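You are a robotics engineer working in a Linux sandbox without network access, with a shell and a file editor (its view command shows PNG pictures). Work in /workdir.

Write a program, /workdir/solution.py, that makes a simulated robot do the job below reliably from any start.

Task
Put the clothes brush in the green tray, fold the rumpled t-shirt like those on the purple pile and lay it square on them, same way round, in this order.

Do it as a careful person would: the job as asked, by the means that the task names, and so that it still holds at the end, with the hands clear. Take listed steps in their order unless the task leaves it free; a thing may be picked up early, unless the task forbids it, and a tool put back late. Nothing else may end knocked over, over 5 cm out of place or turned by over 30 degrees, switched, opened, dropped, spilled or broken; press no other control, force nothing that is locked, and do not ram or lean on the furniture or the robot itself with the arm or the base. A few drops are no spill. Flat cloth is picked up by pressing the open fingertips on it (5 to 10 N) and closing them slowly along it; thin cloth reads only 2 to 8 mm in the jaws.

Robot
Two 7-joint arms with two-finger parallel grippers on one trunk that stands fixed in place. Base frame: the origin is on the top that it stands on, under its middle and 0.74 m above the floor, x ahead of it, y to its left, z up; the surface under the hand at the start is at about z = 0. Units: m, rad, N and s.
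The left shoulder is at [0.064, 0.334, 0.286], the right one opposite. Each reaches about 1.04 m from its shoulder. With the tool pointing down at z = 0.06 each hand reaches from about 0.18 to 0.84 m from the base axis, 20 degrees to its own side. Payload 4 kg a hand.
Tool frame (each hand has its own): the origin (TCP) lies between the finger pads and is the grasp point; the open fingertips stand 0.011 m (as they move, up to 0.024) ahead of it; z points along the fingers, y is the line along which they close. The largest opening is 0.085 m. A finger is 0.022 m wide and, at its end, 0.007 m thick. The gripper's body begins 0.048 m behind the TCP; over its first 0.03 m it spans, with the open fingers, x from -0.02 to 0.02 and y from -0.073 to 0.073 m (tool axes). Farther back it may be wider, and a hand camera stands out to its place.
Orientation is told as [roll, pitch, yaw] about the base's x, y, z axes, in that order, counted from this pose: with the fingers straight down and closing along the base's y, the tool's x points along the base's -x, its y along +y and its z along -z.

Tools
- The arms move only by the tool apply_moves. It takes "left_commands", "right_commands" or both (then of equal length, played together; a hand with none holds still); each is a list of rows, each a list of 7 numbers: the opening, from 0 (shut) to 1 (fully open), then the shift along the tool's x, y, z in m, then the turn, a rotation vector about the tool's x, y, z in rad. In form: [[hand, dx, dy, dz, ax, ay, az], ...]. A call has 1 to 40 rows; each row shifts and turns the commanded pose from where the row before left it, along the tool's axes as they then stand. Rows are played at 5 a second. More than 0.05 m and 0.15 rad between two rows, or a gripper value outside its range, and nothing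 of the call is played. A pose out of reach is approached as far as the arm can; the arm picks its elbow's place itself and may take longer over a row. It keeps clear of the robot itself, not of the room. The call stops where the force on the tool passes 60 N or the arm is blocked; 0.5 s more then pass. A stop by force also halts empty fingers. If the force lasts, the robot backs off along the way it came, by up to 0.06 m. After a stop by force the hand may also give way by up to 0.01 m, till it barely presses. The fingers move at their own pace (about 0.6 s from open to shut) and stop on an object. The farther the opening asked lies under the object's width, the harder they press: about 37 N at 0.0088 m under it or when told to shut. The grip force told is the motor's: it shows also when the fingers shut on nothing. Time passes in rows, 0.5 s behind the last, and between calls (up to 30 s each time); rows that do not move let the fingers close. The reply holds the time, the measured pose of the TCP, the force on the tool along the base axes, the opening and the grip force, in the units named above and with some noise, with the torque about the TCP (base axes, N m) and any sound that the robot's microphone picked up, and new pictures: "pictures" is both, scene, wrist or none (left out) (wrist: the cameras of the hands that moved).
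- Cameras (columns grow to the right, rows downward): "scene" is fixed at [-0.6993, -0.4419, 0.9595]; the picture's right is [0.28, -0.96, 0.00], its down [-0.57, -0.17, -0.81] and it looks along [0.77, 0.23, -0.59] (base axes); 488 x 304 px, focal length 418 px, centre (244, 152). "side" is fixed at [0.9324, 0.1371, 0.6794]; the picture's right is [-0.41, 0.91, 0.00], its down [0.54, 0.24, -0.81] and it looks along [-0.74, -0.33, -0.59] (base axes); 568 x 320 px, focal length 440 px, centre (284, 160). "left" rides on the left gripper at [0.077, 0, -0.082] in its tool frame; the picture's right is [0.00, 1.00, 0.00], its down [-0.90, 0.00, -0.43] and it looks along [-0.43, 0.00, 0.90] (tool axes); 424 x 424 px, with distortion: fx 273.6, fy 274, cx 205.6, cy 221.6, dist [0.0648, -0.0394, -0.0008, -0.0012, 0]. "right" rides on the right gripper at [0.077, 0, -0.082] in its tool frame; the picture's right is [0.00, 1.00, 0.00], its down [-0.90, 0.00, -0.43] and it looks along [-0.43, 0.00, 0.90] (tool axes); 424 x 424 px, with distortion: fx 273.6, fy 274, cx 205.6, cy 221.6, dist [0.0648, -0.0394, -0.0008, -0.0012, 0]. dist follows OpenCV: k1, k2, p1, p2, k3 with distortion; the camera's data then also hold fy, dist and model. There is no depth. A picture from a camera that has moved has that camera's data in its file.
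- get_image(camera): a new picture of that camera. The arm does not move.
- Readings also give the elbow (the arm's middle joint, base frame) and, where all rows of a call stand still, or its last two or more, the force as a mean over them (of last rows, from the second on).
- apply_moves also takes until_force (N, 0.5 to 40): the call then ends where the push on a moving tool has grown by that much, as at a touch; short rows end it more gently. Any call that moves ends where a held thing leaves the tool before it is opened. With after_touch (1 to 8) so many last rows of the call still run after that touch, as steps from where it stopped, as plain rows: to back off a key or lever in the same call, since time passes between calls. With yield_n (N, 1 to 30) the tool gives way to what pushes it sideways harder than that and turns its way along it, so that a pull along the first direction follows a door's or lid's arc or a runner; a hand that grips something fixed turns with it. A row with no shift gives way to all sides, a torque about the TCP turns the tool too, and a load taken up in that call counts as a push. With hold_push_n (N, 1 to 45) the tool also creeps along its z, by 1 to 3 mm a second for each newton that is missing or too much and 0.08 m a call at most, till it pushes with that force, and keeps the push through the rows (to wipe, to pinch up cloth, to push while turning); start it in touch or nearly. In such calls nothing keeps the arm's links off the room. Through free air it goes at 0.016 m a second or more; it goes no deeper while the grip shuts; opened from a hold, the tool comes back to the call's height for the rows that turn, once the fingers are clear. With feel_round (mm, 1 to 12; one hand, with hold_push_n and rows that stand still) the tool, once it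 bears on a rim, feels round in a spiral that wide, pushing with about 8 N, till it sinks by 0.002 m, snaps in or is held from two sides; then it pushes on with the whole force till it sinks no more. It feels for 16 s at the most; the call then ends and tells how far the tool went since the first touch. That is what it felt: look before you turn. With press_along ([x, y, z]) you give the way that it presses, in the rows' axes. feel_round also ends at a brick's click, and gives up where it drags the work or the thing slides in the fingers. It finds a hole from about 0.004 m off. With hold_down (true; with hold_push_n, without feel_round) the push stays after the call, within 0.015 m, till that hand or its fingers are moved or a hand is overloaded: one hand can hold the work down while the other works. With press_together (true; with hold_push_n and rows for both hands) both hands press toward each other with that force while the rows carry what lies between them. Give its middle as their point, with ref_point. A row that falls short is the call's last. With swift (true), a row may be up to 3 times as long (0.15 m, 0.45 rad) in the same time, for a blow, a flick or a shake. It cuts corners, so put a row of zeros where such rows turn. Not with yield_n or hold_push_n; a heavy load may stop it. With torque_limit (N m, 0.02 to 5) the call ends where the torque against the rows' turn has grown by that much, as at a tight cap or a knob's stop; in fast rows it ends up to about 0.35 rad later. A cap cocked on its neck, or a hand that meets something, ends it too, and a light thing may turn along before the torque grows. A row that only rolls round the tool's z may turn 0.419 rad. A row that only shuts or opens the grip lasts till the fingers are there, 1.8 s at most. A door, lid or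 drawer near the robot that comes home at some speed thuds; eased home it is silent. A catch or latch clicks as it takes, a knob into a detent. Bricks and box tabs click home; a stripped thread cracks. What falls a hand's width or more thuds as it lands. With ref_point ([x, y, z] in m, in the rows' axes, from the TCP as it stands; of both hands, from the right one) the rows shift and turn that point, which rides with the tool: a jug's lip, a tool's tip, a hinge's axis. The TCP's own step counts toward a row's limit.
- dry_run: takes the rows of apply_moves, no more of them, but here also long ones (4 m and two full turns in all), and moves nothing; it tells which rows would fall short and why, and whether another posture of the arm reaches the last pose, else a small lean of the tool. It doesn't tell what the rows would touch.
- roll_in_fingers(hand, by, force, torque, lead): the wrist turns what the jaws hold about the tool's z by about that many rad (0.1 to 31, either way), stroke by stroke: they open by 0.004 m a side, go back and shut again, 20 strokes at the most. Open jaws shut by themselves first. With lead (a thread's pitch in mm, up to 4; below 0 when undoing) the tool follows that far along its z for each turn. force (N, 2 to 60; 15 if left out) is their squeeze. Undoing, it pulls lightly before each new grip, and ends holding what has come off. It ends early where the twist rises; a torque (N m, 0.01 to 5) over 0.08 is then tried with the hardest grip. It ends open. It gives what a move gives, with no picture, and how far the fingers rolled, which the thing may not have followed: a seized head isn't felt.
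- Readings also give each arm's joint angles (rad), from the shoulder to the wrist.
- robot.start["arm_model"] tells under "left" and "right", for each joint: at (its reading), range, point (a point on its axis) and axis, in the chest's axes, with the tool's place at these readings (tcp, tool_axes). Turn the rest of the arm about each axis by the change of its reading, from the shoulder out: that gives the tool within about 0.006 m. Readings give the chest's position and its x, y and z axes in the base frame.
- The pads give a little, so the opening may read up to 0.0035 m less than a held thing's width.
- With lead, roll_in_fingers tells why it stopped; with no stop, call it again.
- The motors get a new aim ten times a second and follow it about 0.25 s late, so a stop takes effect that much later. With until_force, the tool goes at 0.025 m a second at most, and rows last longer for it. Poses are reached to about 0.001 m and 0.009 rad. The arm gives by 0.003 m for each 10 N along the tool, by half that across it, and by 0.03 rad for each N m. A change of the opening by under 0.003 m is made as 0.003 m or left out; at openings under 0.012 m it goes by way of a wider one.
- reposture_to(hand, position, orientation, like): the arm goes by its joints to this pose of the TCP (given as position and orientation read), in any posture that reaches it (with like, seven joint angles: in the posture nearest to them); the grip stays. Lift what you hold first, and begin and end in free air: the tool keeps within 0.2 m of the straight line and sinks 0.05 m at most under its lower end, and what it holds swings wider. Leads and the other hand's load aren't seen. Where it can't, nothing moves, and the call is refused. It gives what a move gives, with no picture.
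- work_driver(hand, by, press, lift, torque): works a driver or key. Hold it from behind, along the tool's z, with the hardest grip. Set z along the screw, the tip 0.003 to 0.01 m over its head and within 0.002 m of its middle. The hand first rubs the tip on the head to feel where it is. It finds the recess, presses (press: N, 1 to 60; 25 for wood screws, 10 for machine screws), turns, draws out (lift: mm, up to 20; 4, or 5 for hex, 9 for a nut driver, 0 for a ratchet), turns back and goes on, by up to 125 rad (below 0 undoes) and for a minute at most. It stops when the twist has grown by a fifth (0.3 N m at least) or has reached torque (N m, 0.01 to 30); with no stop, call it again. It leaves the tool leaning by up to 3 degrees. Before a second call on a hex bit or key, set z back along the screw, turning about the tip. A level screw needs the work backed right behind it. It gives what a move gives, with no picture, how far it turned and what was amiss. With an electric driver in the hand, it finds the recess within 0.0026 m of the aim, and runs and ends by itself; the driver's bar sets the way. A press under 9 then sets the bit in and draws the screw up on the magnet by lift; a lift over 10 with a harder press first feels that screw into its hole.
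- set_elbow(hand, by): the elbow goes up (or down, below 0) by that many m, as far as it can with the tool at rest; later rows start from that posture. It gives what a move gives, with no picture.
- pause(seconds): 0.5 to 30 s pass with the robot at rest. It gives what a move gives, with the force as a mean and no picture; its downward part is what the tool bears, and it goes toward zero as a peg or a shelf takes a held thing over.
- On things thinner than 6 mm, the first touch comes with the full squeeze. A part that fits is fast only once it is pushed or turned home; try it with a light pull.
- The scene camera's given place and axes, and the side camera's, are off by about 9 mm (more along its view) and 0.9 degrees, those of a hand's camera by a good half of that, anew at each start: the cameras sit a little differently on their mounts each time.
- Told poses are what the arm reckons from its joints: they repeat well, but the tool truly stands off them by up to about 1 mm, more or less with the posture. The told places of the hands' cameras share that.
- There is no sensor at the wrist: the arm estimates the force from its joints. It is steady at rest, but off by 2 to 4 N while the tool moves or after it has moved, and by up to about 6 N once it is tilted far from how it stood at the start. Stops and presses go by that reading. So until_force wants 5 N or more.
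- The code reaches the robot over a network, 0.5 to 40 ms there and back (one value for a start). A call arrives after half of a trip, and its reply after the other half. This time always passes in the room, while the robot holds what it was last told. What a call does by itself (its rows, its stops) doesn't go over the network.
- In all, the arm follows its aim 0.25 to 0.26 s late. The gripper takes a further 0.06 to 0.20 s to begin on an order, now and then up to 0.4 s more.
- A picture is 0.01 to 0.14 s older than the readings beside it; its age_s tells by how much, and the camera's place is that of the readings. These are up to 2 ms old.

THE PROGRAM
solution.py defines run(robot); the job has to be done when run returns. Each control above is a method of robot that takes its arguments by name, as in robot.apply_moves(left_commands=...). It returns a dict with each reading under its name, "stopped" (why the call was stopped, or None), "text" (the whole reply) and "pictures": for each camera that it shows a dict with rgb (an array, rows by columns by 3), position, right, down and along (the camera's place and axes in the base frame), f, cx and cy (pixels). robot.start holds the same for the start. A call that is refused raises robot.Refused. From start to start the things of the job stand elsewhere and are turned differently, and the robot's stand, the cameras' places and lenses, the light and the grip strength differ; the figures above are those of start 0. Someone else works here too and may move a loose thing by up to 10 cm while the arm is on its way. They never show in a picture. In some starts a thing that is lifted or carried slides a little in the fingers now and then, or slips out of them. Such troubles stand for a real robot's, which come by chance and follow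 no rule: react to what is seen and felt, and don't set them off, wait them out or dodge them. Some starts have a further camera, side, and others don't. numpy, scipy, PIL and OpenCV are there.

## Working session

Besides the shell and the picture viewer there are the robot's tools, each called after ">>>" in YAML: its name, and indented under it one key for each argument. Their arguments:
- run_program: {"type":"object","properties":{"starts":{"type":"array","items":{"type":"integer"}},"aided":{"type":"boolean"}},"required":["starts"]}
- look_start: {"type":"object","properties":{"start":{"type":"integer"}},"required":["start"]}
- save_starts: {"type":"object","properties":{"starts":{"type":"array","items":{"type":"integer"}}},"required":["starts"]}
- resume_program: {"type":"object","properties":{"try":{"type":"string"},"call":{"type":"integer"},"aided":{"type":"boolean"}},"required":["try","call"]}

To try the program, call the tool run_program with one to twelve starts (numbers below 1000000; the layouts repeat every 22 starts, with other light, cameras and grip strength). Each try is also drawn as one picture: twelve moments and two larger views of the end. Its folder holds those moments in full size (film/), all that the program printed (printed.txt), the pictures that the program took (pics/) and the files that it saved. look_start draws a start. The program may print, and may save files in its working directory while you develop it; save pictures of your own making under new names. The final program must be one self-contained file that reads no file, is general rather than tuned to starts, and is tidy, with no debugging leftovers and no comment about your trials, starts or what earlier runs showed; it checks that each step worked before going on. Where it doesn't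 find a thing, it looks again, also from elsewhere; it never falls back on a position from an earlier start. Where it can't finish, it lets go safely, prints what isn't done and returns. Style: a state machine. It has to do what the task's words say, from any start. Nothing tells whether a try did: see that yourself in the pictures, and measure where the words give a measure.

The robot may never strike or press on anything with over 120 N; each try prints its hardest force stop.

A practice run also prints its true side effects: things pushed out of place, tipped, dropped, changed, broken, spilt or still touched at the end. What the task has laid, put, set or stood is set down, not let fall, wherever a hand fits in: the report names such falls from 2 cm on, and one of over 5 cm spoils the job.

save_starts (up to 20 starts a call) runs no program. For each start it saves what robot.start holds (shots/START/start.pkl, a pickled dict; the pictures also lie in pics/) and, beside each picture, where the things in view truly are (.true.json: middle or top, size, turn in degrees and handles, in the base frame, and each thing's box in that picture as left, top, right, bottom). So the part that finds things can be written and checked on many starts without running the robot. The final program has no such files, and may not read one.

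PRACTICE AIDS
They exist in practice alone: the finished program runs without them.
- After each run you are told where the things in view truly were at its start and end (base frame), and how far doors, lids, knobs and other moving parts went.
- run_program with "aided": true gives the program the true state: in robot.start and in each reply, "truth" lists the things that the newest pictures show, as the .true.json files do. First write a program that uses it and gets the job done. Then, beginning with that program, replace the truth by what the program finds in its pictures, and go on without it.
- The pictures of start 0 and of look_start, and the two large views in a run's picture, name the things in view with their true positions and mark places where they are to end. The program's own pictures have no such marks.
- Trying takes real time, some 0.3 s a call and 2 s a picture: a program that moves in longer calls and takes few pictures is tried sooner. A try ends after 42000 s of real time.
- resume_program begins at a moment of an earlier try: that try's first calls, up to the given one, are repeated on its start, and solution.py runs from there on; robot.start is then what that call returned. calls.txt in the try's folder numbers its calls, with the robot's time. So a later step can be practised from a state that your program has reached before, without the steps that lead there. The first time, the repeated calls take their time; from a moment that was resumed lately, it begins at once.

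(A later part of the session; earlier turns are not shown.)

```bash
cd /workdir && cat dev/src/45_paths.py dev/src/50_plans.py
```

```text
# ----------------------------------------------------------------------------- paths for pinching and carrying

TIP, FINGER_WIDTH = 0.021, 0.022  # the nearly shut fingertips stand TIP ahead of the TCP
ON_CLOTH, HOVER = 0.002, 0.11  # heights of the fingertips
UNFIT = 50.0
TWISTS = np.arange(20) * np.pi / 10
SWAYS = np.concatenate([[0]] + [size * np.exp(2j * np.pi * (np.arange(count) + size) / count)
                                for size, count in ((0.2, 6), (0.42, 8), (0.66, 8))])
TILTS = np.linspace(-0.66, 0.66, len(SWAYS))


@dataclass
class Plan:
    """Each hand's positions and axes: above its pinch, at it, and so on to the release and clear of it."""
    cost: float = UNFIT
    paths: dict = None

    def part(self, rows):
        return {hand: (positions[rows], axes[rows]) for hand, (positions, axes) in self.paths.items()}


def cheapest(plans):
    return min([Plan(), *plans], key=lambda plan: plan.cost)


class Ways:
    """The poses that a hand may have at each row of a track, and the best path through them.

    A row has the fingertips' x, y and z, and the angle along which the jaws should close.
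    """

    def __init__(self, site, hand, track, fussy):
        twist, choice = (values.ravel() for values in np.meshgrid(TWISTS, np.arange(len(SWAYS))))
        yaw = track[:, 3:] + np.pi / 2 + twist
        lean = easy_lean(hand, flat(track), track[:, 2] + TIP)[:, None] + SWAYS[choice]
        lean[1] = TILTS[choice] * np.exp(1j * yaw[1])  # both fingertips have to meet the table
        self.axes = tool_axes(yaw, lean)
        self.positions = track[:, None, :3] + [0, 0, TIP / 2] - TIP / 2 * self.axes[..., 2]
        self.positions[1, :, 2] += (FINGER_WIDTH * np.sin(np.abs(lean[1])) + TIP * (np.cos(np.abs(lean[1])) - 1)) / 2
        self.sideways = dot(1j * np.exp(1j * track[:, 3:]), lean)
        joints, strain = posture(hand, self.positions, self.axes)
        self.balls = np.float32(body(hand, joints, Arms.ELBOW_SLACK))
        gap = site.gap(self.balls)
        weight = np.full((len(track), 1), 1.5 / len(track))
        weight[[1, -2]] = [[1], [0.5]]
        self.cost = (weight * (fussy * np.sin(twist) ** 2 + 0.7 * strain + 0.5 * np.abs(lean) ** 2)
                     + 0.3 * ramp(gap, 0.02, 0.003) + UNFIT * ((strain > 1.3) | (gap < 0)))
        self.cost[1] += 1.5 * np.abs(lean[1]) ** 2
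        joints = np.float32(joints)
        squares = (joints ** 2).sum(-1)
        moves = squares[:-1, :, None] + squares[1:, None] - 2 * joints[:-1] @ joints[1:].transpose(0, 2, 1)
        self.moves = 0.25 * moves + UNFIT * np.float32(moves > 3)
        self.moves += 0.8 * fussy * np.abs(np.angle(np.exp(1j * (twist[:, None] - twist))))
        self.choose(0 * self.cost)

    def choose(self, extra):
        """Find the cheapest path, with these further costs of the poses."""
        total, came = self.cost[0] + extra[0], []
        for moves, cost in zip(self.moves, (self.cost + extra)[1:]):
            totals = np.float32(total[:, None]) + moves
            came.append(totals.argmin(0))
            total = totals.min(0) + cost
        picks = [total.argmin()]
        for origins in came[::-1]:
            picks.insert(0, origins[picks[0]])
        self.picks = np.arange(len(picks)), np.array(picks)
        self.total = total.min() - extra[self.picks].sum()


def make_plan(site, tracks, fussy, cost=0.0):
    """Paths along {hand: track}, from pinch to release, that keep the arms clear of everything."""
    ways = {}
    for hand, track in tracks.items():
        clear = track[[0, -1]] + [0, 0, HOVER, 0]
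        if len(tracks) == 2:
            apart = flat(clear - tracks[OTHER[hand]][[0, -1]])
            clear[:, :3] += xyz(unit(apart) * np.maximum(0.11 - np.abs(apart) / 2, 0), 0)
        ways[hand] = Ways(site, hand, np.vstack([clear[0], track, clear[1]]), fussy)
        if ways[hand].total >= UNFIT:
            return Plan()

    def arm(hand):
        if hand in ways:
            return ways[hand].balls[ways[hand].picks]
        return body(hand, posture(hand, *parked(hand))[0], Arms.ELBOW_SLACK)[None]

    def nearness(gap):
        return 0.15 * ramp(gap, 0.04, 0.015) + 2 * ramp(gap, 0.018, 0.008)

    def wringing(hand):
        """The cost of splaying the tools otherwise than at the pinch, which strains the cloth between them."""
        way, other = ways[hand], ways[OTHER[hand]]
        splay = way.sideways - other.sideways[other.picks][:, None]
        cost = 0.15 * fussy * (splay - splay[way.picks][1]) ** 2
        cost[[0, 1, -1]] = 0
        return cost

    for care in (0.1, 0.4, 1.0):
        for hand, way in ways.items():
            extra = nearness(gap_between(way.balls, arm(OTHER[hand])[:, None]))
            way.choose(care * (extra + wringing(hand) if len(ways) == 2 else extra))
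    gap = gap_between(arm("left"), arm("right"))
    cost += sum(way.total for way in ways.values()) + nearness(gap).sum() + UNFIT * (gap.min() < 0.008)
    return Plan(cost, {hand: (way.positions[way.picks], way.axes[way.picks]) for hand, way in ways.items()})


# ----------------------------------------------------------------------------- planning

LAY_HEIGHT = 0.012  # of the fingertips, where they let go
DRAG = 0.07  # cloth that is laid down is pulled this much farther, to smooth it
HALF_WIDTH = 0.086  # the side folds run this far from the shirt's middle line


def crowding(left, right):
    """The cost of the arms' nearness, with the hands above these points."""
    apart = np.minimum(off_segment(left, BASE["right"], right), off_segment(right, BASE["left"], left))
    crossed = ((cross(left - BASE["left"], BASE["right"] - BASE["left"])
                * cross(left - BASE["left"], right - BASE["left"]) < 0)
               & (cross(right - BASE["right"], BASE["left"] - BASE["right"])
                  * cross(right - BASE["right"], left - BASE["right"]) < 0))
    return ramp(apart, 0.22, 0.135) + 9 * crossed


def two_hands(site, *stops):
    """The cost of two hands working at these pairs of points in turn, whichever way round."""
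    def way_round(pairs):
        return np.max([at(site.ease["left"], left) + at(site.ease["right"], right) + crowding(left, right)
                       for left, right in pairs], 0)
    return np.minimum(way_round(stops), way_round([pair[::-1] for pair in stops]))


def one_hand(site, *stops):
    """The cost of either hand working at these points in turn."""
    return np.min([np.max([at(site.ease[hand], point) for point in stops], 0) for hand in HANDS], 0)


def aloft(hand, point):
    reach = np.abs(point - BASE[hand])
    return (ramp(reach, 0.78, 0.93) + ramp(reach, 0.24, 0.13) + ramp(off_segment(0, BASE[hand], point), 0.2, 0.12)
            + ramp(off_segment(BASE[OTHER[hand]], BASE[hand], point), 0.26, 0.16))


def lay_tracks(grips, middle, span, top, end, back, line):
    """Lift the cloth until it hangs, carry it over, and pull it down along the table to `end`."""
    points = [grips[hand].point for hand in HANDS if hand in grips]
    centre, first_line = np.mean(points), points[0] - points[-1]
    start, finish = np.angle(first_line / 1j), np.angle(line / 1j)
    keys = [(centre, ON_CLOTH, start, abs(first_line)), ((centre + middle) / 2, top, start, span),
            (end + back * (top - LAY_HEIGHT + DRAG), top, finish, span),
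            (end + back * DRAG, LAY_HEIGHT + 0.012, finish, span), (end, LAY_HEIGHT, finish, span)]
    x, y, height, angle, width = through([(point.real, point.imag, *rest) for point, *rest in keys]).T
    tracks = {}
    for hand in grips:
        point = x + 1j * y + np.sign(BASE[hand].imag) * 0.5j * width * np.exp(1j * angle)
        turn = angle if len(grips) == 2 else np.unwrap(np.angle(point - BASE[hand]))
        tracks[hand] = np.column_stack([xyz(point, height), turn])
    return tracks


def plan_lay(site, grips, middle, span, shape, outlook, sides=(1, -1), tries=6):
    """Plan where to lay cloth that hangs from these grips.

    `shape` has points of the laid cloth: x from the right hand to the left one, y behind them.
    `outlook(place, side)` is the cost of the work to come, if `place` takes such points to the table;
    `side` is 1 where that leaves them unmirrored.
    """
    top = shape.imag.max() + 0.07
    end, back, side = (values.ravel() for values in np.meshgrid(
        GRID[::4, ::4][site.room[::4, ::4] > 0.02], np.exp(1j * np.arange(40) * np.pi / 20), sides))
    line = back / (1j * side)
    ends = {hand: end + np.sign(BASE[hand].imag) * line * span / 2 for hand in grips}
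    cost = 0.6 * sum(at(site.ease[hand], ends[hand]) for hand in grips)
    keep = cost < 3
    ends, (end, back, side, line, cost) = {hand: ends[hand][keep] for hand in ends}, (
        values[keep] for values in (end, back, side, line, cost))
    highs = {hand: ends[hand] + back * (top - LAY_HEIGHT + DRAG) for hand in grips}
    cost += 0.6 * sum(aloft(hand, highs[hand]) for hand in grips)
    if len(grips) == 2:
        cost += 0.6 * (crowding(ends["left"], ends["right"]) + crowding(highs["left"], highs["right"]))
    keep = cost < 4
    end, back, side, line, cost = (values[keep] for values in (end, back, side, line, cost))

    def place(points):
        return end + np.multiply.outer(np.real(points), line) + np.multiply.outer(np.imag(points), back)

    for shift, weight in ((0, 1.0), (1j * (DRAG - 0.02), 0.4)):
        cramped = np.minimum(ramp(at(site.room, place(shape + shift)), 0.035, 0.0), 12)
        cost += weight * (0.5 * cramped.max(0) + 3 * cramped.mean(0))
    keep = np.argsort(cost)[:5000]
    end, back, side, line, cost = (values[keep] for values in (end, back, side, line, cost))
    cost += outlook(place, side)
    plans = []
    while len(plans) < tries and len(cost) and cost.min() < cheapest(plans).cost:
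        k = cost.argmin()
        plans.append(make_plan(site, grips, lay_tracks(grips, middle, span, top, end[k], back[k], line[k]), cost[k]))
        cost[(np.abs(end - end[k]) < 0.05) & (np.abs(back - back[k]) < 0.3) & (side == side[k])] = np.inf
    return cheapest(plans)


def assignments(site, first, second):
    """The ways for the two hands to share two grips, as the index of the left hand's grip."""
    return [k for k, (left, right) in enumerate(((first, second), (second, first)))
            if at(site.ease["left"], left.point) + at(site.ease["right"], right.point)
            + crowding(left.point, right.point) < 6]


def plan_draw_out(site, cloth, grip):
    """Lift the shirt by one point and lay it out as a strip."""
    def outlook(place, side):
        return np.mean([two_hands(site, (place(0.02j), place(1j * length))) for length in (0.42, 0.5)], 0)

    strip = spaced(np.array([0, 0.08 + 0.2j, 0.06 + 0.38j, 0.52j, -0.06 + 0.38j, -0.08 + 0.2j]), 24)
    return cheapest(plan_lay(site, {hand: grip}, cloth.middle, 0.0, strip, outlook, sides=(1,))
                    for hand in HANDS if at(site.ease[hand], grip.point) < 6)


def plan_open_strip(site, cloth, ends):
    """Lift a strip by both ends, so that it unrolls, and lay it out."""
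    def outlook(place, side):
        return np.mean([np.minimum(two_hands(site, (place(0.24 * way), place(0.07 * way + 0.27j))),
                                   1 + two_hands(site, (place(-0.24 * way), place(0.07 * way + 0.27j))))
                        for way in (1, -1)], 0)

    sail = spaced(np.array([0.25, 0.2 + 0.18j, 0.08 + 0.3j, -0.08 + 0.3j, -0.2 + 0.18j, -0.25]), 30)
    span = abs(ends[0].point - ends[1].point)
    return cheapest(plan_lay(site, {"left": ends[k], "right": ends[1 - k]}, cloth.middle, span,
                             np.append(sail, 0.55 * sail + 0.05j), outlook)
                    for k in assignments(site, *ends))


# Pairs of holds that spread the shirt, and the cost of how well they do.
SPREADING = [(("hem", 1), ("hem", -1), 0.0), (("shoulder", 1), ("shoulder", -1), 0.6),
             (("hem", 1), ("sleeve", 1), 0.8), (("hem", -1), ("sleeve", -1), 0.8),
             (("sleeve", 1), ("sleeve", -1), 1.0)]


def side_fold_stops(side):
    """Where, on the spread shirt, the hands take one side and where they put it."""
    taken = np.array([hold_point("hem", side), hold_point("sleeve", side)])
    return taken, mirror(taken, side * HALF_WIDTH, 1j)


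def folding_cost(site, spread):
    """The cost of folding a shirt whose own points `spread` takes to the table."""
    sides = sum(two_hands(site, *(tuple(spread(points)) for points in side_fold_stops(side))) for side in (1, -1))
    return sides + one_hand(site, spread(0.02j), spread(0.38j)) + one_hand(site, spread(0.22j))


def plan_spread(site, cloth, lie, first, second, face):
    """Lift the shirt by two named parts and lay it out, if possible face down and handy for folding."""
    grips = [cloth.hold_grip(lie, *hold) for hold in (first, second)]
    plans = []
    for k in assignments(site, *grips) if all(grips) else []:
        left, right = (hold_point(*hold) for hold in ((first, second), (second, first))[k])
        own_side = np.sign(cross(left - right, MIDDLE - right))

        def hanging(own):
            point = (own - (left + right) / 2) / unit(left - right)
            return point.real + 1j * np.abs(point.imag)

        def outlook(place, side):
            def spread(own):
                return place(hanging(own))
            again = np.min([extra + two_hands(site, (spread(hold_point(*a)), spread(hold_point(*b))))
                            for a, b, extra in SPREADING], 0)
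            if first[0] == second[0] == "sleeve":
                return 3 + again
            face_down = (1 - face * side * own_side) / 2
            return face_down * folding_cost(site, spread) + (1 - face_down) * 4 + (1 - 0.7 * face_down) * again

        outline = spaced(OUTLINE, 36)
        shape = hanging(np.concatenate([OUTLINE, outline, MIDDLE + 0.55 * (outline[::2] - MIDDLE)]))
        plans.append(plan_lay(site, {"left": grips[k], "right": grips[1 - k]}, cloth.middle, abs(left - right),
                              shape, outlook))
    return cheapest(plans)


def fold_track(start, finish, rise, end_height):
    """An arch from one point of the table to another."""
    angle = np.linspace(0, np.pi, 13)
    share = (1 - np.cos(angle)) / 2
    height = ON_CLOTH + share * (end_height - ON_CLOTH) + rise * np.sin(angle)
    return np.column_stack([xyz(start + share * (finish - start), height), 0 * angle])


def plan_fold(site, grips, targets, end_height):
    """Turn one or two grips over to their targets."""
    tracks = [fold_track(grip.point, target, min(0.35 * abs(target - grip.point), 0.08), end_height)
              for grip, target in zip(grips, targets)]
    ways = [HANDS, HANDS[::-1]] if len(grips) == 2 else [[hand] for hand in HANDS]
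    return cheapest(make_plan(site, dict(zip(hands, grips)), dict(zip(hands, tracks))) for hands in ways)


def plan_stack(site, packet, pile, flip=True):
    """Take the folded shirt by the middle of its fold, and lay it on the pile collar first."""
    grip = Grip(packet.centre - packet.along * (packet.length / 2 - STACK_INSET), packet.along, 3.0)
    end = pile.centre - pile.along * (packet.length / 2 - STACK_INSET - STACK_SHORT)
    low = PILE_HEIGHT + STACK_HEIGHT
    plans = []
    for laps in (-1, 0, 1):
        turn = np.angle(pile.along / packet.along * (-1 if flip else 1)) + 2 * np.pi * laps
        keys = [(grip.point, ON_CLOTH, 0), (grip.point + 0.14 * packet.along, 0.17, 0),
                (grip.point + 0.18 * packet.along, low + 0.26, 0), (end + 0.24 * pile.along, low + 0.26, turn),
                (end + 0.23 * pile.along, low + 0.21, turn), (end + 0.09 * pile.along, low + 0.085, turn),
                (end + 0.015 * pile.along, low + 0.012, turn), (end, low, turn)]
        track = through([(point.real, point.imag, *rest) for point, *rest in keys])
        plans += [make_plan(site, {hand: grip}, {hand: track}) for hand in HANDS if abs(turn) < 5]
    return cheapest(plans)


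def brush_poses(hand, point, height, yaw, tilt):
    """Poses for a grip on the level brush, and above it: their strain, and the arm's body."""
    axes = tool_axes(yaw, tilt * np.exp(1j * yaw))
    joints, strain = posture(hand, xyz(point, np.array([height, 0.24])), axes[..., None, :, :])
    return axes, strain.max(-1), body(hand, joints)


def plan_into_tray(site, hand, tilt):
    """The cost and the tool's axes for setting the brush down in the tray."""
    askew = np.array([0, 0, 0.2, 0.2, -0.2, -0.2])
    axes, strain, balls = brush_poses(hand, site.tray.centre, BRUSH_HEIGHT,
                                      np.angle(site.tray.along) + askew + np.pi * np.arange(6), tilt)
    cost = strain + 2 * np.abs(askew) + ramp(gap_between(balls[..., 4:, :], MAST_BALLS).min(-1), 0.05, 0.01)
    cost += UNFIT * (strain > 1.3)
    return cost.min(), axes[cost.argmin()]


def plan_brush(site, brush, height):
    """The hand, tilt and tool axes for taking the brush, such that it can go on into the tray."""
    options = []
    for hand in HANDS:
        for tilt in np.arange(-6, 7) * 0.1:
            axes, strain, balls = brush_poses(hand, brush.centre, height,
                                              np.angle(brush.along) + np.array([0, np.pi]), tilt)
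            cost = strain + tilt ** 2 + ramp(site.gap(balls[..., :-2, :]).min(-1), 0.02, 0.003) + UNFIT * (strain > 1.3)
            options.append((cost.min() + min(plan_into_tray(site, hand, tilt)[0], 20), hand, tilt, axes[cost.argmin()]))
    cost, *choice = min(options, key=lambda option: option[0])
    if cost >= UNFIT:
        raise Setback("the brush is out of reach")
    return choice
```

```bash
cd /workdir && cat dev/src/60_job.py
```

```text
# ----------------------------------------------------------------------------- the job

class Job:
    """The state machine. Each state is a method that does its step and returns the next state."""

    MAX_SETBACKS, MAX_PINCHES = 14, 32

    def __init__(self, robot):
        self.site = Site()
        self.arms = Arms(robot, self.site)
        self.eyes = Eyes(robot, self.arms)
        self.to_do = ["put the brush in the green tray", "fold the t-shirt", "lay it on the pile"]
        self.fallback = self.survey
        self.surveys = self.setbacks = self.pinches = 0
        self.brush = self.brush_hand = self.brush_tilt = None
        self.expected = None  # points where the shirt should be
        self.held_at = []  # where the hands last let go of it
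        self.cloth = self.lie = self.packet = None
        self.sides_to_fold, self.spreads = [], []

    def run(self):
        state = self.survey
        while state and self.setbacks <= self.MAX_SETBACKS and self.pinches <= self.MAX_PINCHES:
            try:
                state = state()
            except Setback as setback:
                print(f"{state.__name__}: {setback}")
                self.setbacks += 1
                self.let_go()
                state = self.fallback
        self.let_go()
        try:
            self.arms.travel({})
        except Setback as setback:
            print(f"The arms stay where they are: {setback}")
        print("Not done: " + "; ".join(self.to_do) if self.to_do else "Done.")

    # ------------------------------------------------------------------------- finding things

    def survey(self):
        """Look all round, and find the table and the things on it."""
        self.fallback = self.survey
        views = self.eyes.survey((0.3, 0.37, 0.25)[self.surveys % 3])
        self.surveys += 1
        self.site.chart(views)
        within = self.site.within()
        pile, tray = pick_out_pile(views, within), find_tray(views, within)
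        if pile is None or tray is None:
            raise Setback("the pile or the tray was not found")
        self.site.arrange(pile, tray)
        self.brush = (find_brush(views, pile.mask(0.06), PILE_HEIGHT + BRUSH_HEIGHT)
                      or find_brush(views, self.site.within(0), BRUSH_HEIGHT))
        if self.brush is None:
            raise Setback("the brush was not found")
        shirt, _ = self.shirt_in(views)
        self.expected = GRID[self.site.room > 0] if shirt is None else GRID[shirt]
        return self.take_brush if len(self.to_do) == 3 else self.inspect

    def follow_moves(self, view):
        """Note it if this view shows the pile or the tray in a new place."""
        pile, tray = self.site.pile, self.site.tray
        labels = view.from_above(PILE_HEIGHT)
        if np.mean(labels[pile.mask(-0.015)] == TABLE) > 0.15 and np.mean(labels[pile.mask(0.03)] == UNSEEN) < 0.2:
            moved, misfit = find_pile([view], pile.centre)
            pile = moved if misfit < 0.009 else pile
        tray = find_tray([view], self.site.within()) or tray
        if abs(pile.centre - self.site.pile.centre) + abs(tray.centre - self.site.tray.centre) > 0.012:
            self.site.arrange(pile, tray)

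    def shirt_in(self, views):
        """The shirt's silhouette in these views (or None), and the labels that it was cut from."""
        labels = np.zeros(GRID.shape, np.uint8)
        for view in views:
            seen = np.where(view.shadow(self.site.pile, PILE_HEIGHT), UNSEEN, view.from_above(0.004))
            labels = np.where(labels == UNSEEN, seen, labels)
        found = patches(solid((labels == PURPLE) & self.site.within(0.012)), 0.012)
        return (found[0] if found else None), labels

    def see_shirt(self):
        """Look until the whole shirt has been seen."""
        views, wanted = [], self.expected
        never_seen = self.site.room < 0.012
        for _ in range(3):
            views.append(self.eyes.look(wanted, unlike=views))
            self.follow_moves(views[-1])
            shirt, labels = self.shirt_in(views)
            blind = (labels == UNSEEN) & ~never_seen & (True if shirt is None else outside(shirt) < 0.012)
            if area(blind) < 2e-4:
                break
            wanted = GRID[blind]
        if shirt is None:
            self.fallback = self.survey
            raise Setback("the shirt was not found")
        self.cloth = Cloth(shirt, (outside(shirt) < -0.012) & np.isin(labels, (TABLE, ELSE)))
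        self.expected = self.cloth.points
        return self.cloth

    def check_beneath(self, hand, mask, kinds, height, around):
        """Before going down: make sure that a thing is still where it was, and nothing else has come."""
        labels = self.eyes.view(hand).from_above(height)
        near, distance = (np.abs(GRID - around) < 0.09) & (labels != UNSEEN), outside(mask)
        inside, beside = near & (distance < -0.008), near & (distance > 0.02) & (self.site.room > 0.03)
        if np.isin(labels[inside], (TABLE, FLOOR)).sum() > 0.4 * inside.sum() + 10 \
                or np.isin(labels[beside], kinds).sum() > 0.25 * beside.sum() + 20:
            raise Setback("something has been moved")

    # ------------------------------------------------------------------------- the brush

    def see_brush(self):
        """The brush from close by, and the height of its back."""
        views = []
        for height in (0.46, 0.66):
            views.insert(0, self.eyes.look(self.brush.corners(0.03 * height / 0.2), height, unlike=views))
            self.follow_moves(views[0])
            for top in (PILE_HEIGHT + BRUSH_HEIGHT, BRUSH_HEIGHT):
                brush = find_brush(views, self.site.within(), top)
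                if brush and (top == BRUSH_HEIGHT or at(self.site.pile.mask(), brush.centre)):
                    self.brush = brush
                    return brush, top
        self.fallback = self.survey
        raise Setback("the brush was not found")

    def brush_in_tray(self):
        return at(self.site.tray.mask(-0.002), self.brush.corners(-0.004)).all()

    def take_brush(self):
        self.fallback = self.take_brush
        brush, top = self.see_brush()
        if self.brush_in_tray():
            return self.check_brush
        height = top - 0.009
        hand, self.brush_tilt, axes = plan_brush(self.site, brush, height)
        self.brush_hand = hand
        self.arms.travel({hand: (xyz(brush.centre, height + 0.1), axes)}, 0.072)
        seen = self.eyes.view(hand).from_above(top)
        if np.isin(seen[brush.mask(-0.004) & (seen != UNSEEN)], WOODEN).mean() < 0.75:
            raise Setback("the brush has been moved")
        self.arms.follow(self.arms.straight({hand: [0, 0, -0.06]}, 0.03))
        self.arms.play(self.arms.straight({hand: [0, 0, -0.04]}, 0.02), until_force=8)
        self.arms.set_fingers([hand], 0.022)
        self.arms.follow(self.arms.straight({hand: [0, 0, 0.24 - height]}))
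        if not 0.028 < self.arms.width(hand) < 0.052:
            raise Setback("the brush is not in the fingers")
        return self.place_brush

    def place_brush(self):
        hand = self.brush_hand
        for _ in range(3):
            tray = self.site.tray
            cost, axes = plan_into_tray(self.site, hand, self.brush_tilt)
            if cost >= UNFIT:
                raise Setback("the tray is out of reach")
            self.arms.travel({hand: (xyz(tray.centre, 0.24), axes)})
            self.brush = replace(self.brush, centre=tray.centre)
            self.arms.follow(self.arms.straight({hand: [0, 0, -0.1]}))
            labels = self.eyes.view(hand).from_above(TRAY_HEIGHT / 2)
            if area((labels == GREEN) & ~tray.mask(0.018) & tray.mask(0.15)) < 5e-4 \
                    and area((labels == TABLE) & tray.mask(-0.018)) < 5e-4:
                break
            self.arms.rise([hand], 0.24)
            self.follow_moves(self.eyes.look(tray.corners(0.1)))
        else:
            raise Setback("the tray was not found under the brush")
        self.arms.follow(self.arms.straight({hand: [0, 0, -0.08]}, 0.025))
        self.arms.play(self.arms.straight({hand: [0, 0, -0.038]}, 0.02), until_force=5)
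        self.arms.set_fingers([hand], 0.062)
        self.arms.rise([hand])
        return self.check_brush

    def check_brush(self):
        self.see_brush()
        if not self.brush_in_tray():
            raise Setback("the brush is not in the tray")
        self.to_do = self.to_do[-2:]
        return self.inspect

    # ------------------------------------------------------------------------- handling cloth

    def pinch(self, plan, thick=False):
        """Go to a plan's first points, press the fingertips on the cloth there, and close them."""
        if plan.cost >= UNFIT:
            raise Setback("the shirt cannot be reached for this step")
        self.pinches += 1
        hovers, drops = {}, {}
        for hand, (yaw, lean) in plan.wrists.items():
            tips = 0.021 * np.cos(abs(lean)) + 0.011 * np.sin(abs(lean)) + 0.002
            hovers[hand] = xyz(flat(plan.tracks[hand][0]), tips + HOVER), tool_axes(yaw, lean)
        self.arms.travel(hovers, PINCH_OPENING)
        for hand in hovers:
            self.check_beneath(hand, self.cloth.mask, (PURPLE, GREEN), 0.02 if thick else 0.005, flat(hovers[hand][0]))
        last = 0.04 if thick else 0.018
        fast, slow = (self.arms.straight(dict.fromkeys(hovers, [0, 0, -way]), rows=rows)
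                      for way, rows in ((HOVER - last, 3), (last, 2)))
        if thick:
            self.arms.follow(fast)
            self.arms.play(self.arms.straight(dict.fromkeys(hovers, [0, 0, -last]), rows=2), until_force=8)
        else:
            self.arms.follow({hand: (np.vstack([fast[hand][0], slow[hand][0] - [0, 0, HOVER - last]]),
                                     fast[hand][1] + slow[hand][1]) for hand in hovers})
        self.arms.follow(self.arms.straight(dict.fromkeys(hovers, [0, 0, 0.002]), rows=CLOSING_ROWS),
                         dict.fromkeys(hovers, np.linspace(PINCH_OPENING, 0, CLOSING_ROWS + 1)[1:]))
        self.check_grip(hovers)

    def check_grip(self, hands):
        if not all(self.arms.holds(hand) for hand in hands):
            raise Setback("the cloth is not in the fingers")

    def carry(self, tracks, step):
        self.arms.trace(tracks, step)
        self.check_grip(tracks)

    def release(self, hands):
        self.held_at = [flat(self.arms.pose[hand][0]) for hand in hands]
        self.arms.set_fingers(hands, PINCH_OPENING)
        self.arms.rise(hands)

    def lay(self, plan, thick=False, stretch=0.0):
        """Carry out a plan of plan_lay; two hands first pull the cloth taut, by `stretch` at most."""
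        self.pinch(plan, thick)
        tracks = {hand: track.copy() for hand, track in plan.tracks.items()}
        first = next(iter(tracks.values()))
        top = first[:, 2].argmax()
        self.expected = np.linspace(*(np.mean([flat(track[k]) for track in tracks.values()]) for k in (2 * top, -1)), 9)[2:]
        if len(tracks) == 2:
            line = flat(tracks["left"] - tracks["right"])
            self.expected = np.add.outer(self.expected, [-0.22 * unit(line[-1]), 0, 0.22 * unit(line[-1])]).ravel()
            self.widen(tracks, -0.02 * np.minimum(np.arange(len(line)) / top, 1))
            self.carry({hand: track[:top + 1] for hand, track in tracks.items()}, 0.07)
            pull = xyz(unit(line[top]) * (0.02 + stretch) / 2, 0)
            self.arms.play(self.arms.straight({"left": pull, "right": -pull}, 0.01), until_force=5)
            self.check_grip(tracks)
            gained = abs(flat(self.arms.pose["left"][0] - self.arms.pose["right"][0])) - abs(line[top]) + 0.02
            self.widen(tracks, gained - 0.006)
        else:
            self.carry({hand: track[:top + 1] for hand, track in tracks.items()}, 0.08)
        self.carry({hand: track[top:] for hand, track in tracks.items()}, 0.055)
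        self.release(list(tracks))

    @staticmethod
    def widen(tracks, by):
        shift = xyz(unit(flat(tracks["left"] - tracks["right"])) * by / 2, 0)
        tracks["left"][:, :3] += shift
        tracks["right"][:, :3] -= shift

    def let_go(self):
        """Set down what the hands hold on a free part of the table, open them and lift them clear."""
        arms = self.arms
        for attempt in (self.lower_load, lambda: arms.set_fingers(HANDS, 0.06), lambda: arms.rise(HANDS)):
            try:
                attempt()
            except Setback as setback:
                print(f"letting go: {setback}")

    def lower_load(self):
        starts = {hand: self.arms.pose[hand][0] for hand in HANDS if self.arms.holds(hand)}
        if not starts or max(start[2] for start in starts.values()) < 0.05:
            return
        shifts = GRID[::3, ::3] - np.mean([flat(start) for start in starts.values()])
        cost = 3 * np.abs(shifts)
        for hand, start in starts.items():
            cost += at(self.site.ease[hand], flat(start) + shifts) + ramp(at(self.site.room, flat(start) + shifts), 0.13, 0.06)
            if len(starts) == 1:
                cost += crowding(*(flat(start) + shifts if each == hand else flat(self.arms.pose[each][0]) for each in HANDS))
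        shift = shifts.ravel()[cost.argmin()]
        self.arms.trace({hand: through([[*start, 0], [*xyz(flat(start), max(start[2], 0.15)), 0],
                                        [*xyz(flat(start) + shift, max(start[2], 0.15)), 0],
                                        [*xyz(flat(start) + shift, 0.07), 0]]) for hand, start in starts.items()}, 0.04)
        self.arms.play(self.arms.straight(dict.fromkeys(starts, [0, 0, -0.04]), 0.02), until_force=6)
        self.held_at = []
        if len(self.to_do) == 3:
            self.brush = replace(self.brush, centre=flat(self.arms.pose[self.brush_hand][0]))

    # ------------------------------------------------------------------------- spreading the shirt

    def inspect(self):
        """See how the shirt lies, and choose what to do with it."""
        self.fallback = self.inspect
        cloth = self.see_shirt()
        self.lie, misfit = fit_lie(cloth.mask, creased=False)
        if misfit < 0.012 and self.lies_as(self.lie):
            self.sides_to_fold = [1, -1]
            if cloth.face(self.lie) < 0 and all(self.side_plan(side).cost < 12 for side in (1, -1)):
                return self.fold_side
            return self.spread
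        creased, creased_misfit = fit_lie(cloth.mask, creased=True)
        if creased_misfit < 0.8 * misfit:
            self.lie, misfit = creased, creased_misfit
        if misfit < 0.016:
            return self.spread
        return self.open_strip if len(self.held_at) == 1 else self.draw_out

    def lies_as(self, lie):
        """Whether no larger part is missing from the silhouette, or sticks out of it."""
        off = lie.off(GRID)
        return area((off < -0.018) & (outside(self.cloth.mask) > 0.008)) < 6e-4 and area(self.cloth.mask & (off > 0.022)) < 3e-4

    def draw_out(self):
        """Lift the shirt by the corner farthest from where it was last held, and lay it out long."""
        cloth, held = self.cloth, self.held_at or [self.cloth.middle]
        plans = []
        for tip in cloth.tips():
            plan = plan_draw_out(self.site, cloth, cloth.tip_grip(tip, 0.014))
            plans.append(replace(plan, cost=plan.cost + 30 * (0.6 - off_segment(tip, held[0], held[-1]))))
        plan = cheapest(plans)
        if plan.cost >= UNFIT:
            inner = GRID[outside(cloth.mask) < -0.015]
            plan = plan_draw_out(self.site, cloth, Grip(inner[one_hand(self.site, inner).argmin()], 1, 0.0))
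        self.lay(plan, thick=True)
        return self.inspect

    def open_strip(self):
        """Take a strip by both its ends, so that it unrolls."""
        tips = self.cloth.tips()
        ends = max(((a, b) for a in tips for b in tips), key=lambda pair: abs(pair[0] - pair[1]))
        if abs(ends[0] - ends[1]) < MIN_STRIP:
            return self.draw_out
        plan = plan_open_strip(self.site, self.cloth, [self.cloth.tip_grip(tip, 0.014) for tip in ends])
        if plan.cost >= UNFIT:
            return self.draw_out
        self.lay(plan, stretch=0.07)
        return self.inspect

    def spread(self):
        """Take the shirt by two known parts, and lay it out flat and face down."""
        face, options = self.cloth.face(self.lie), []
        for first, second, extra in SPREADING:
            plan = plan_spread(self.site, self.cloth, self.lie, first, second, face)
            kind = first[0], second[0]
            options.append((plan.cost + extra + 0.8 * self.spreads[-3:].count(kind), kind, plan))
        cost, kind, plan = min(options, key=lambda option: option[0])
        if cost >= UNFIT:
            return self.draw_out
        self.spreads.append(kind)
        self.lay(plan, stretch=0.015)
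        return self.inspect

    # ------------------------------------------------------------------------- folding

    def side_plan(self, side):
        grips = [self.cloth.hold_grip(self.lie, name, side) for name in ("hem", "sleeve")]
        if not all(grips):
            return Plan()
        targets = [mirror(grip.point, self.lie.spread(side * HALF_WIDTH), 1j * self.lie.turn) for grip in grips]
        return plan_fold(self.site, grips, targets, LAY_HEIGHT)

    def turn_over(self, plan, thick=False):
        self.pinch(plan, thick)
        self.carry(plan.tracks, 0.025)
        self.release(list(plan.tracks))

    def fold_side(self):
        """Fold one side, with its sleeve, on to the back."""
        side = min(self.sides_to_fold, key=lambda side: self.side_plan(side).cost)
        self.turn_over(self.side_plan(side))
        self.sides_to_fold.remove(side)
        cloth = self.see_shirt()
        if not self.sides_to_fold:
            return self.fold_half
        aim = replace(self.lie, crease=self.lie.spread(side * HALF_WIDTH), ridge=1j * side * self.lie.turn)
        self.lie, misfit = fit_lie(cloth.mask, creased=True, near=aim)
        return self.fold_side

    def measure(self, along):
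        """The smallest box round the shirt, with `along` the nearest of its axes to the given one."""
        box = Box.around(self.cloth.mask)
        quarter = int(np.round(np.angle(along / box.along) / (np.pi / 2)))
        length, width = (box.width, box.length) if quarter % 2 else (box.length, box.width)
        return Box(box.centre, box.along * 1j ** quarter, length, width)

    def fold_half(self):
        """Fold the hem up to just below the collar."""
        strip = self.measure(1j * self.lie.turn)
        grip = Grip(strip.centre - strip.along * (strip.length / 2 - HEM_INSET), strip.along, 2.0)
        crease = strip.centre + strip.along * (strip.length / 2 - CHEST_LENGTH)
        self.turn_over(plan_fold(self.site, [grip], [mirror(grip.point, crease, 1j * strip.along)], LAY_HEIGHT + 0.008))
        self.see_shirt()
        self.packet = self.measure(strip.along)
        self.to_do = self.to_do[-1:]
        return self.stack

    def stack(self):
        """Turn the folded shirt over on to the pile."""
        view = self.eyes.look(self.site.pile.corners(0.03), 0.55)
        pile, misfit = find_pile([view], self.site.pile.centre)
        self.site.arrange(pile, self.site.tray)
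        plan = plan_stack(self.site, self.packet, pile)
        self.pinch(plan, thick=True)
        self.carry(plan.tracks, 0.04)
        self.release(list(plan.tracks))
        return self.check_stack

    def check_stack(self):
        self.eyes.look(self.site.pile.corners(0.03), 0.5)
        self.to_do = []
        return None


MIN_STRIP, HEM_INSET, CHEST_LENGTH = 0.42, 0.012, 0.222


def run(robot):
    Job(robot).run()
```

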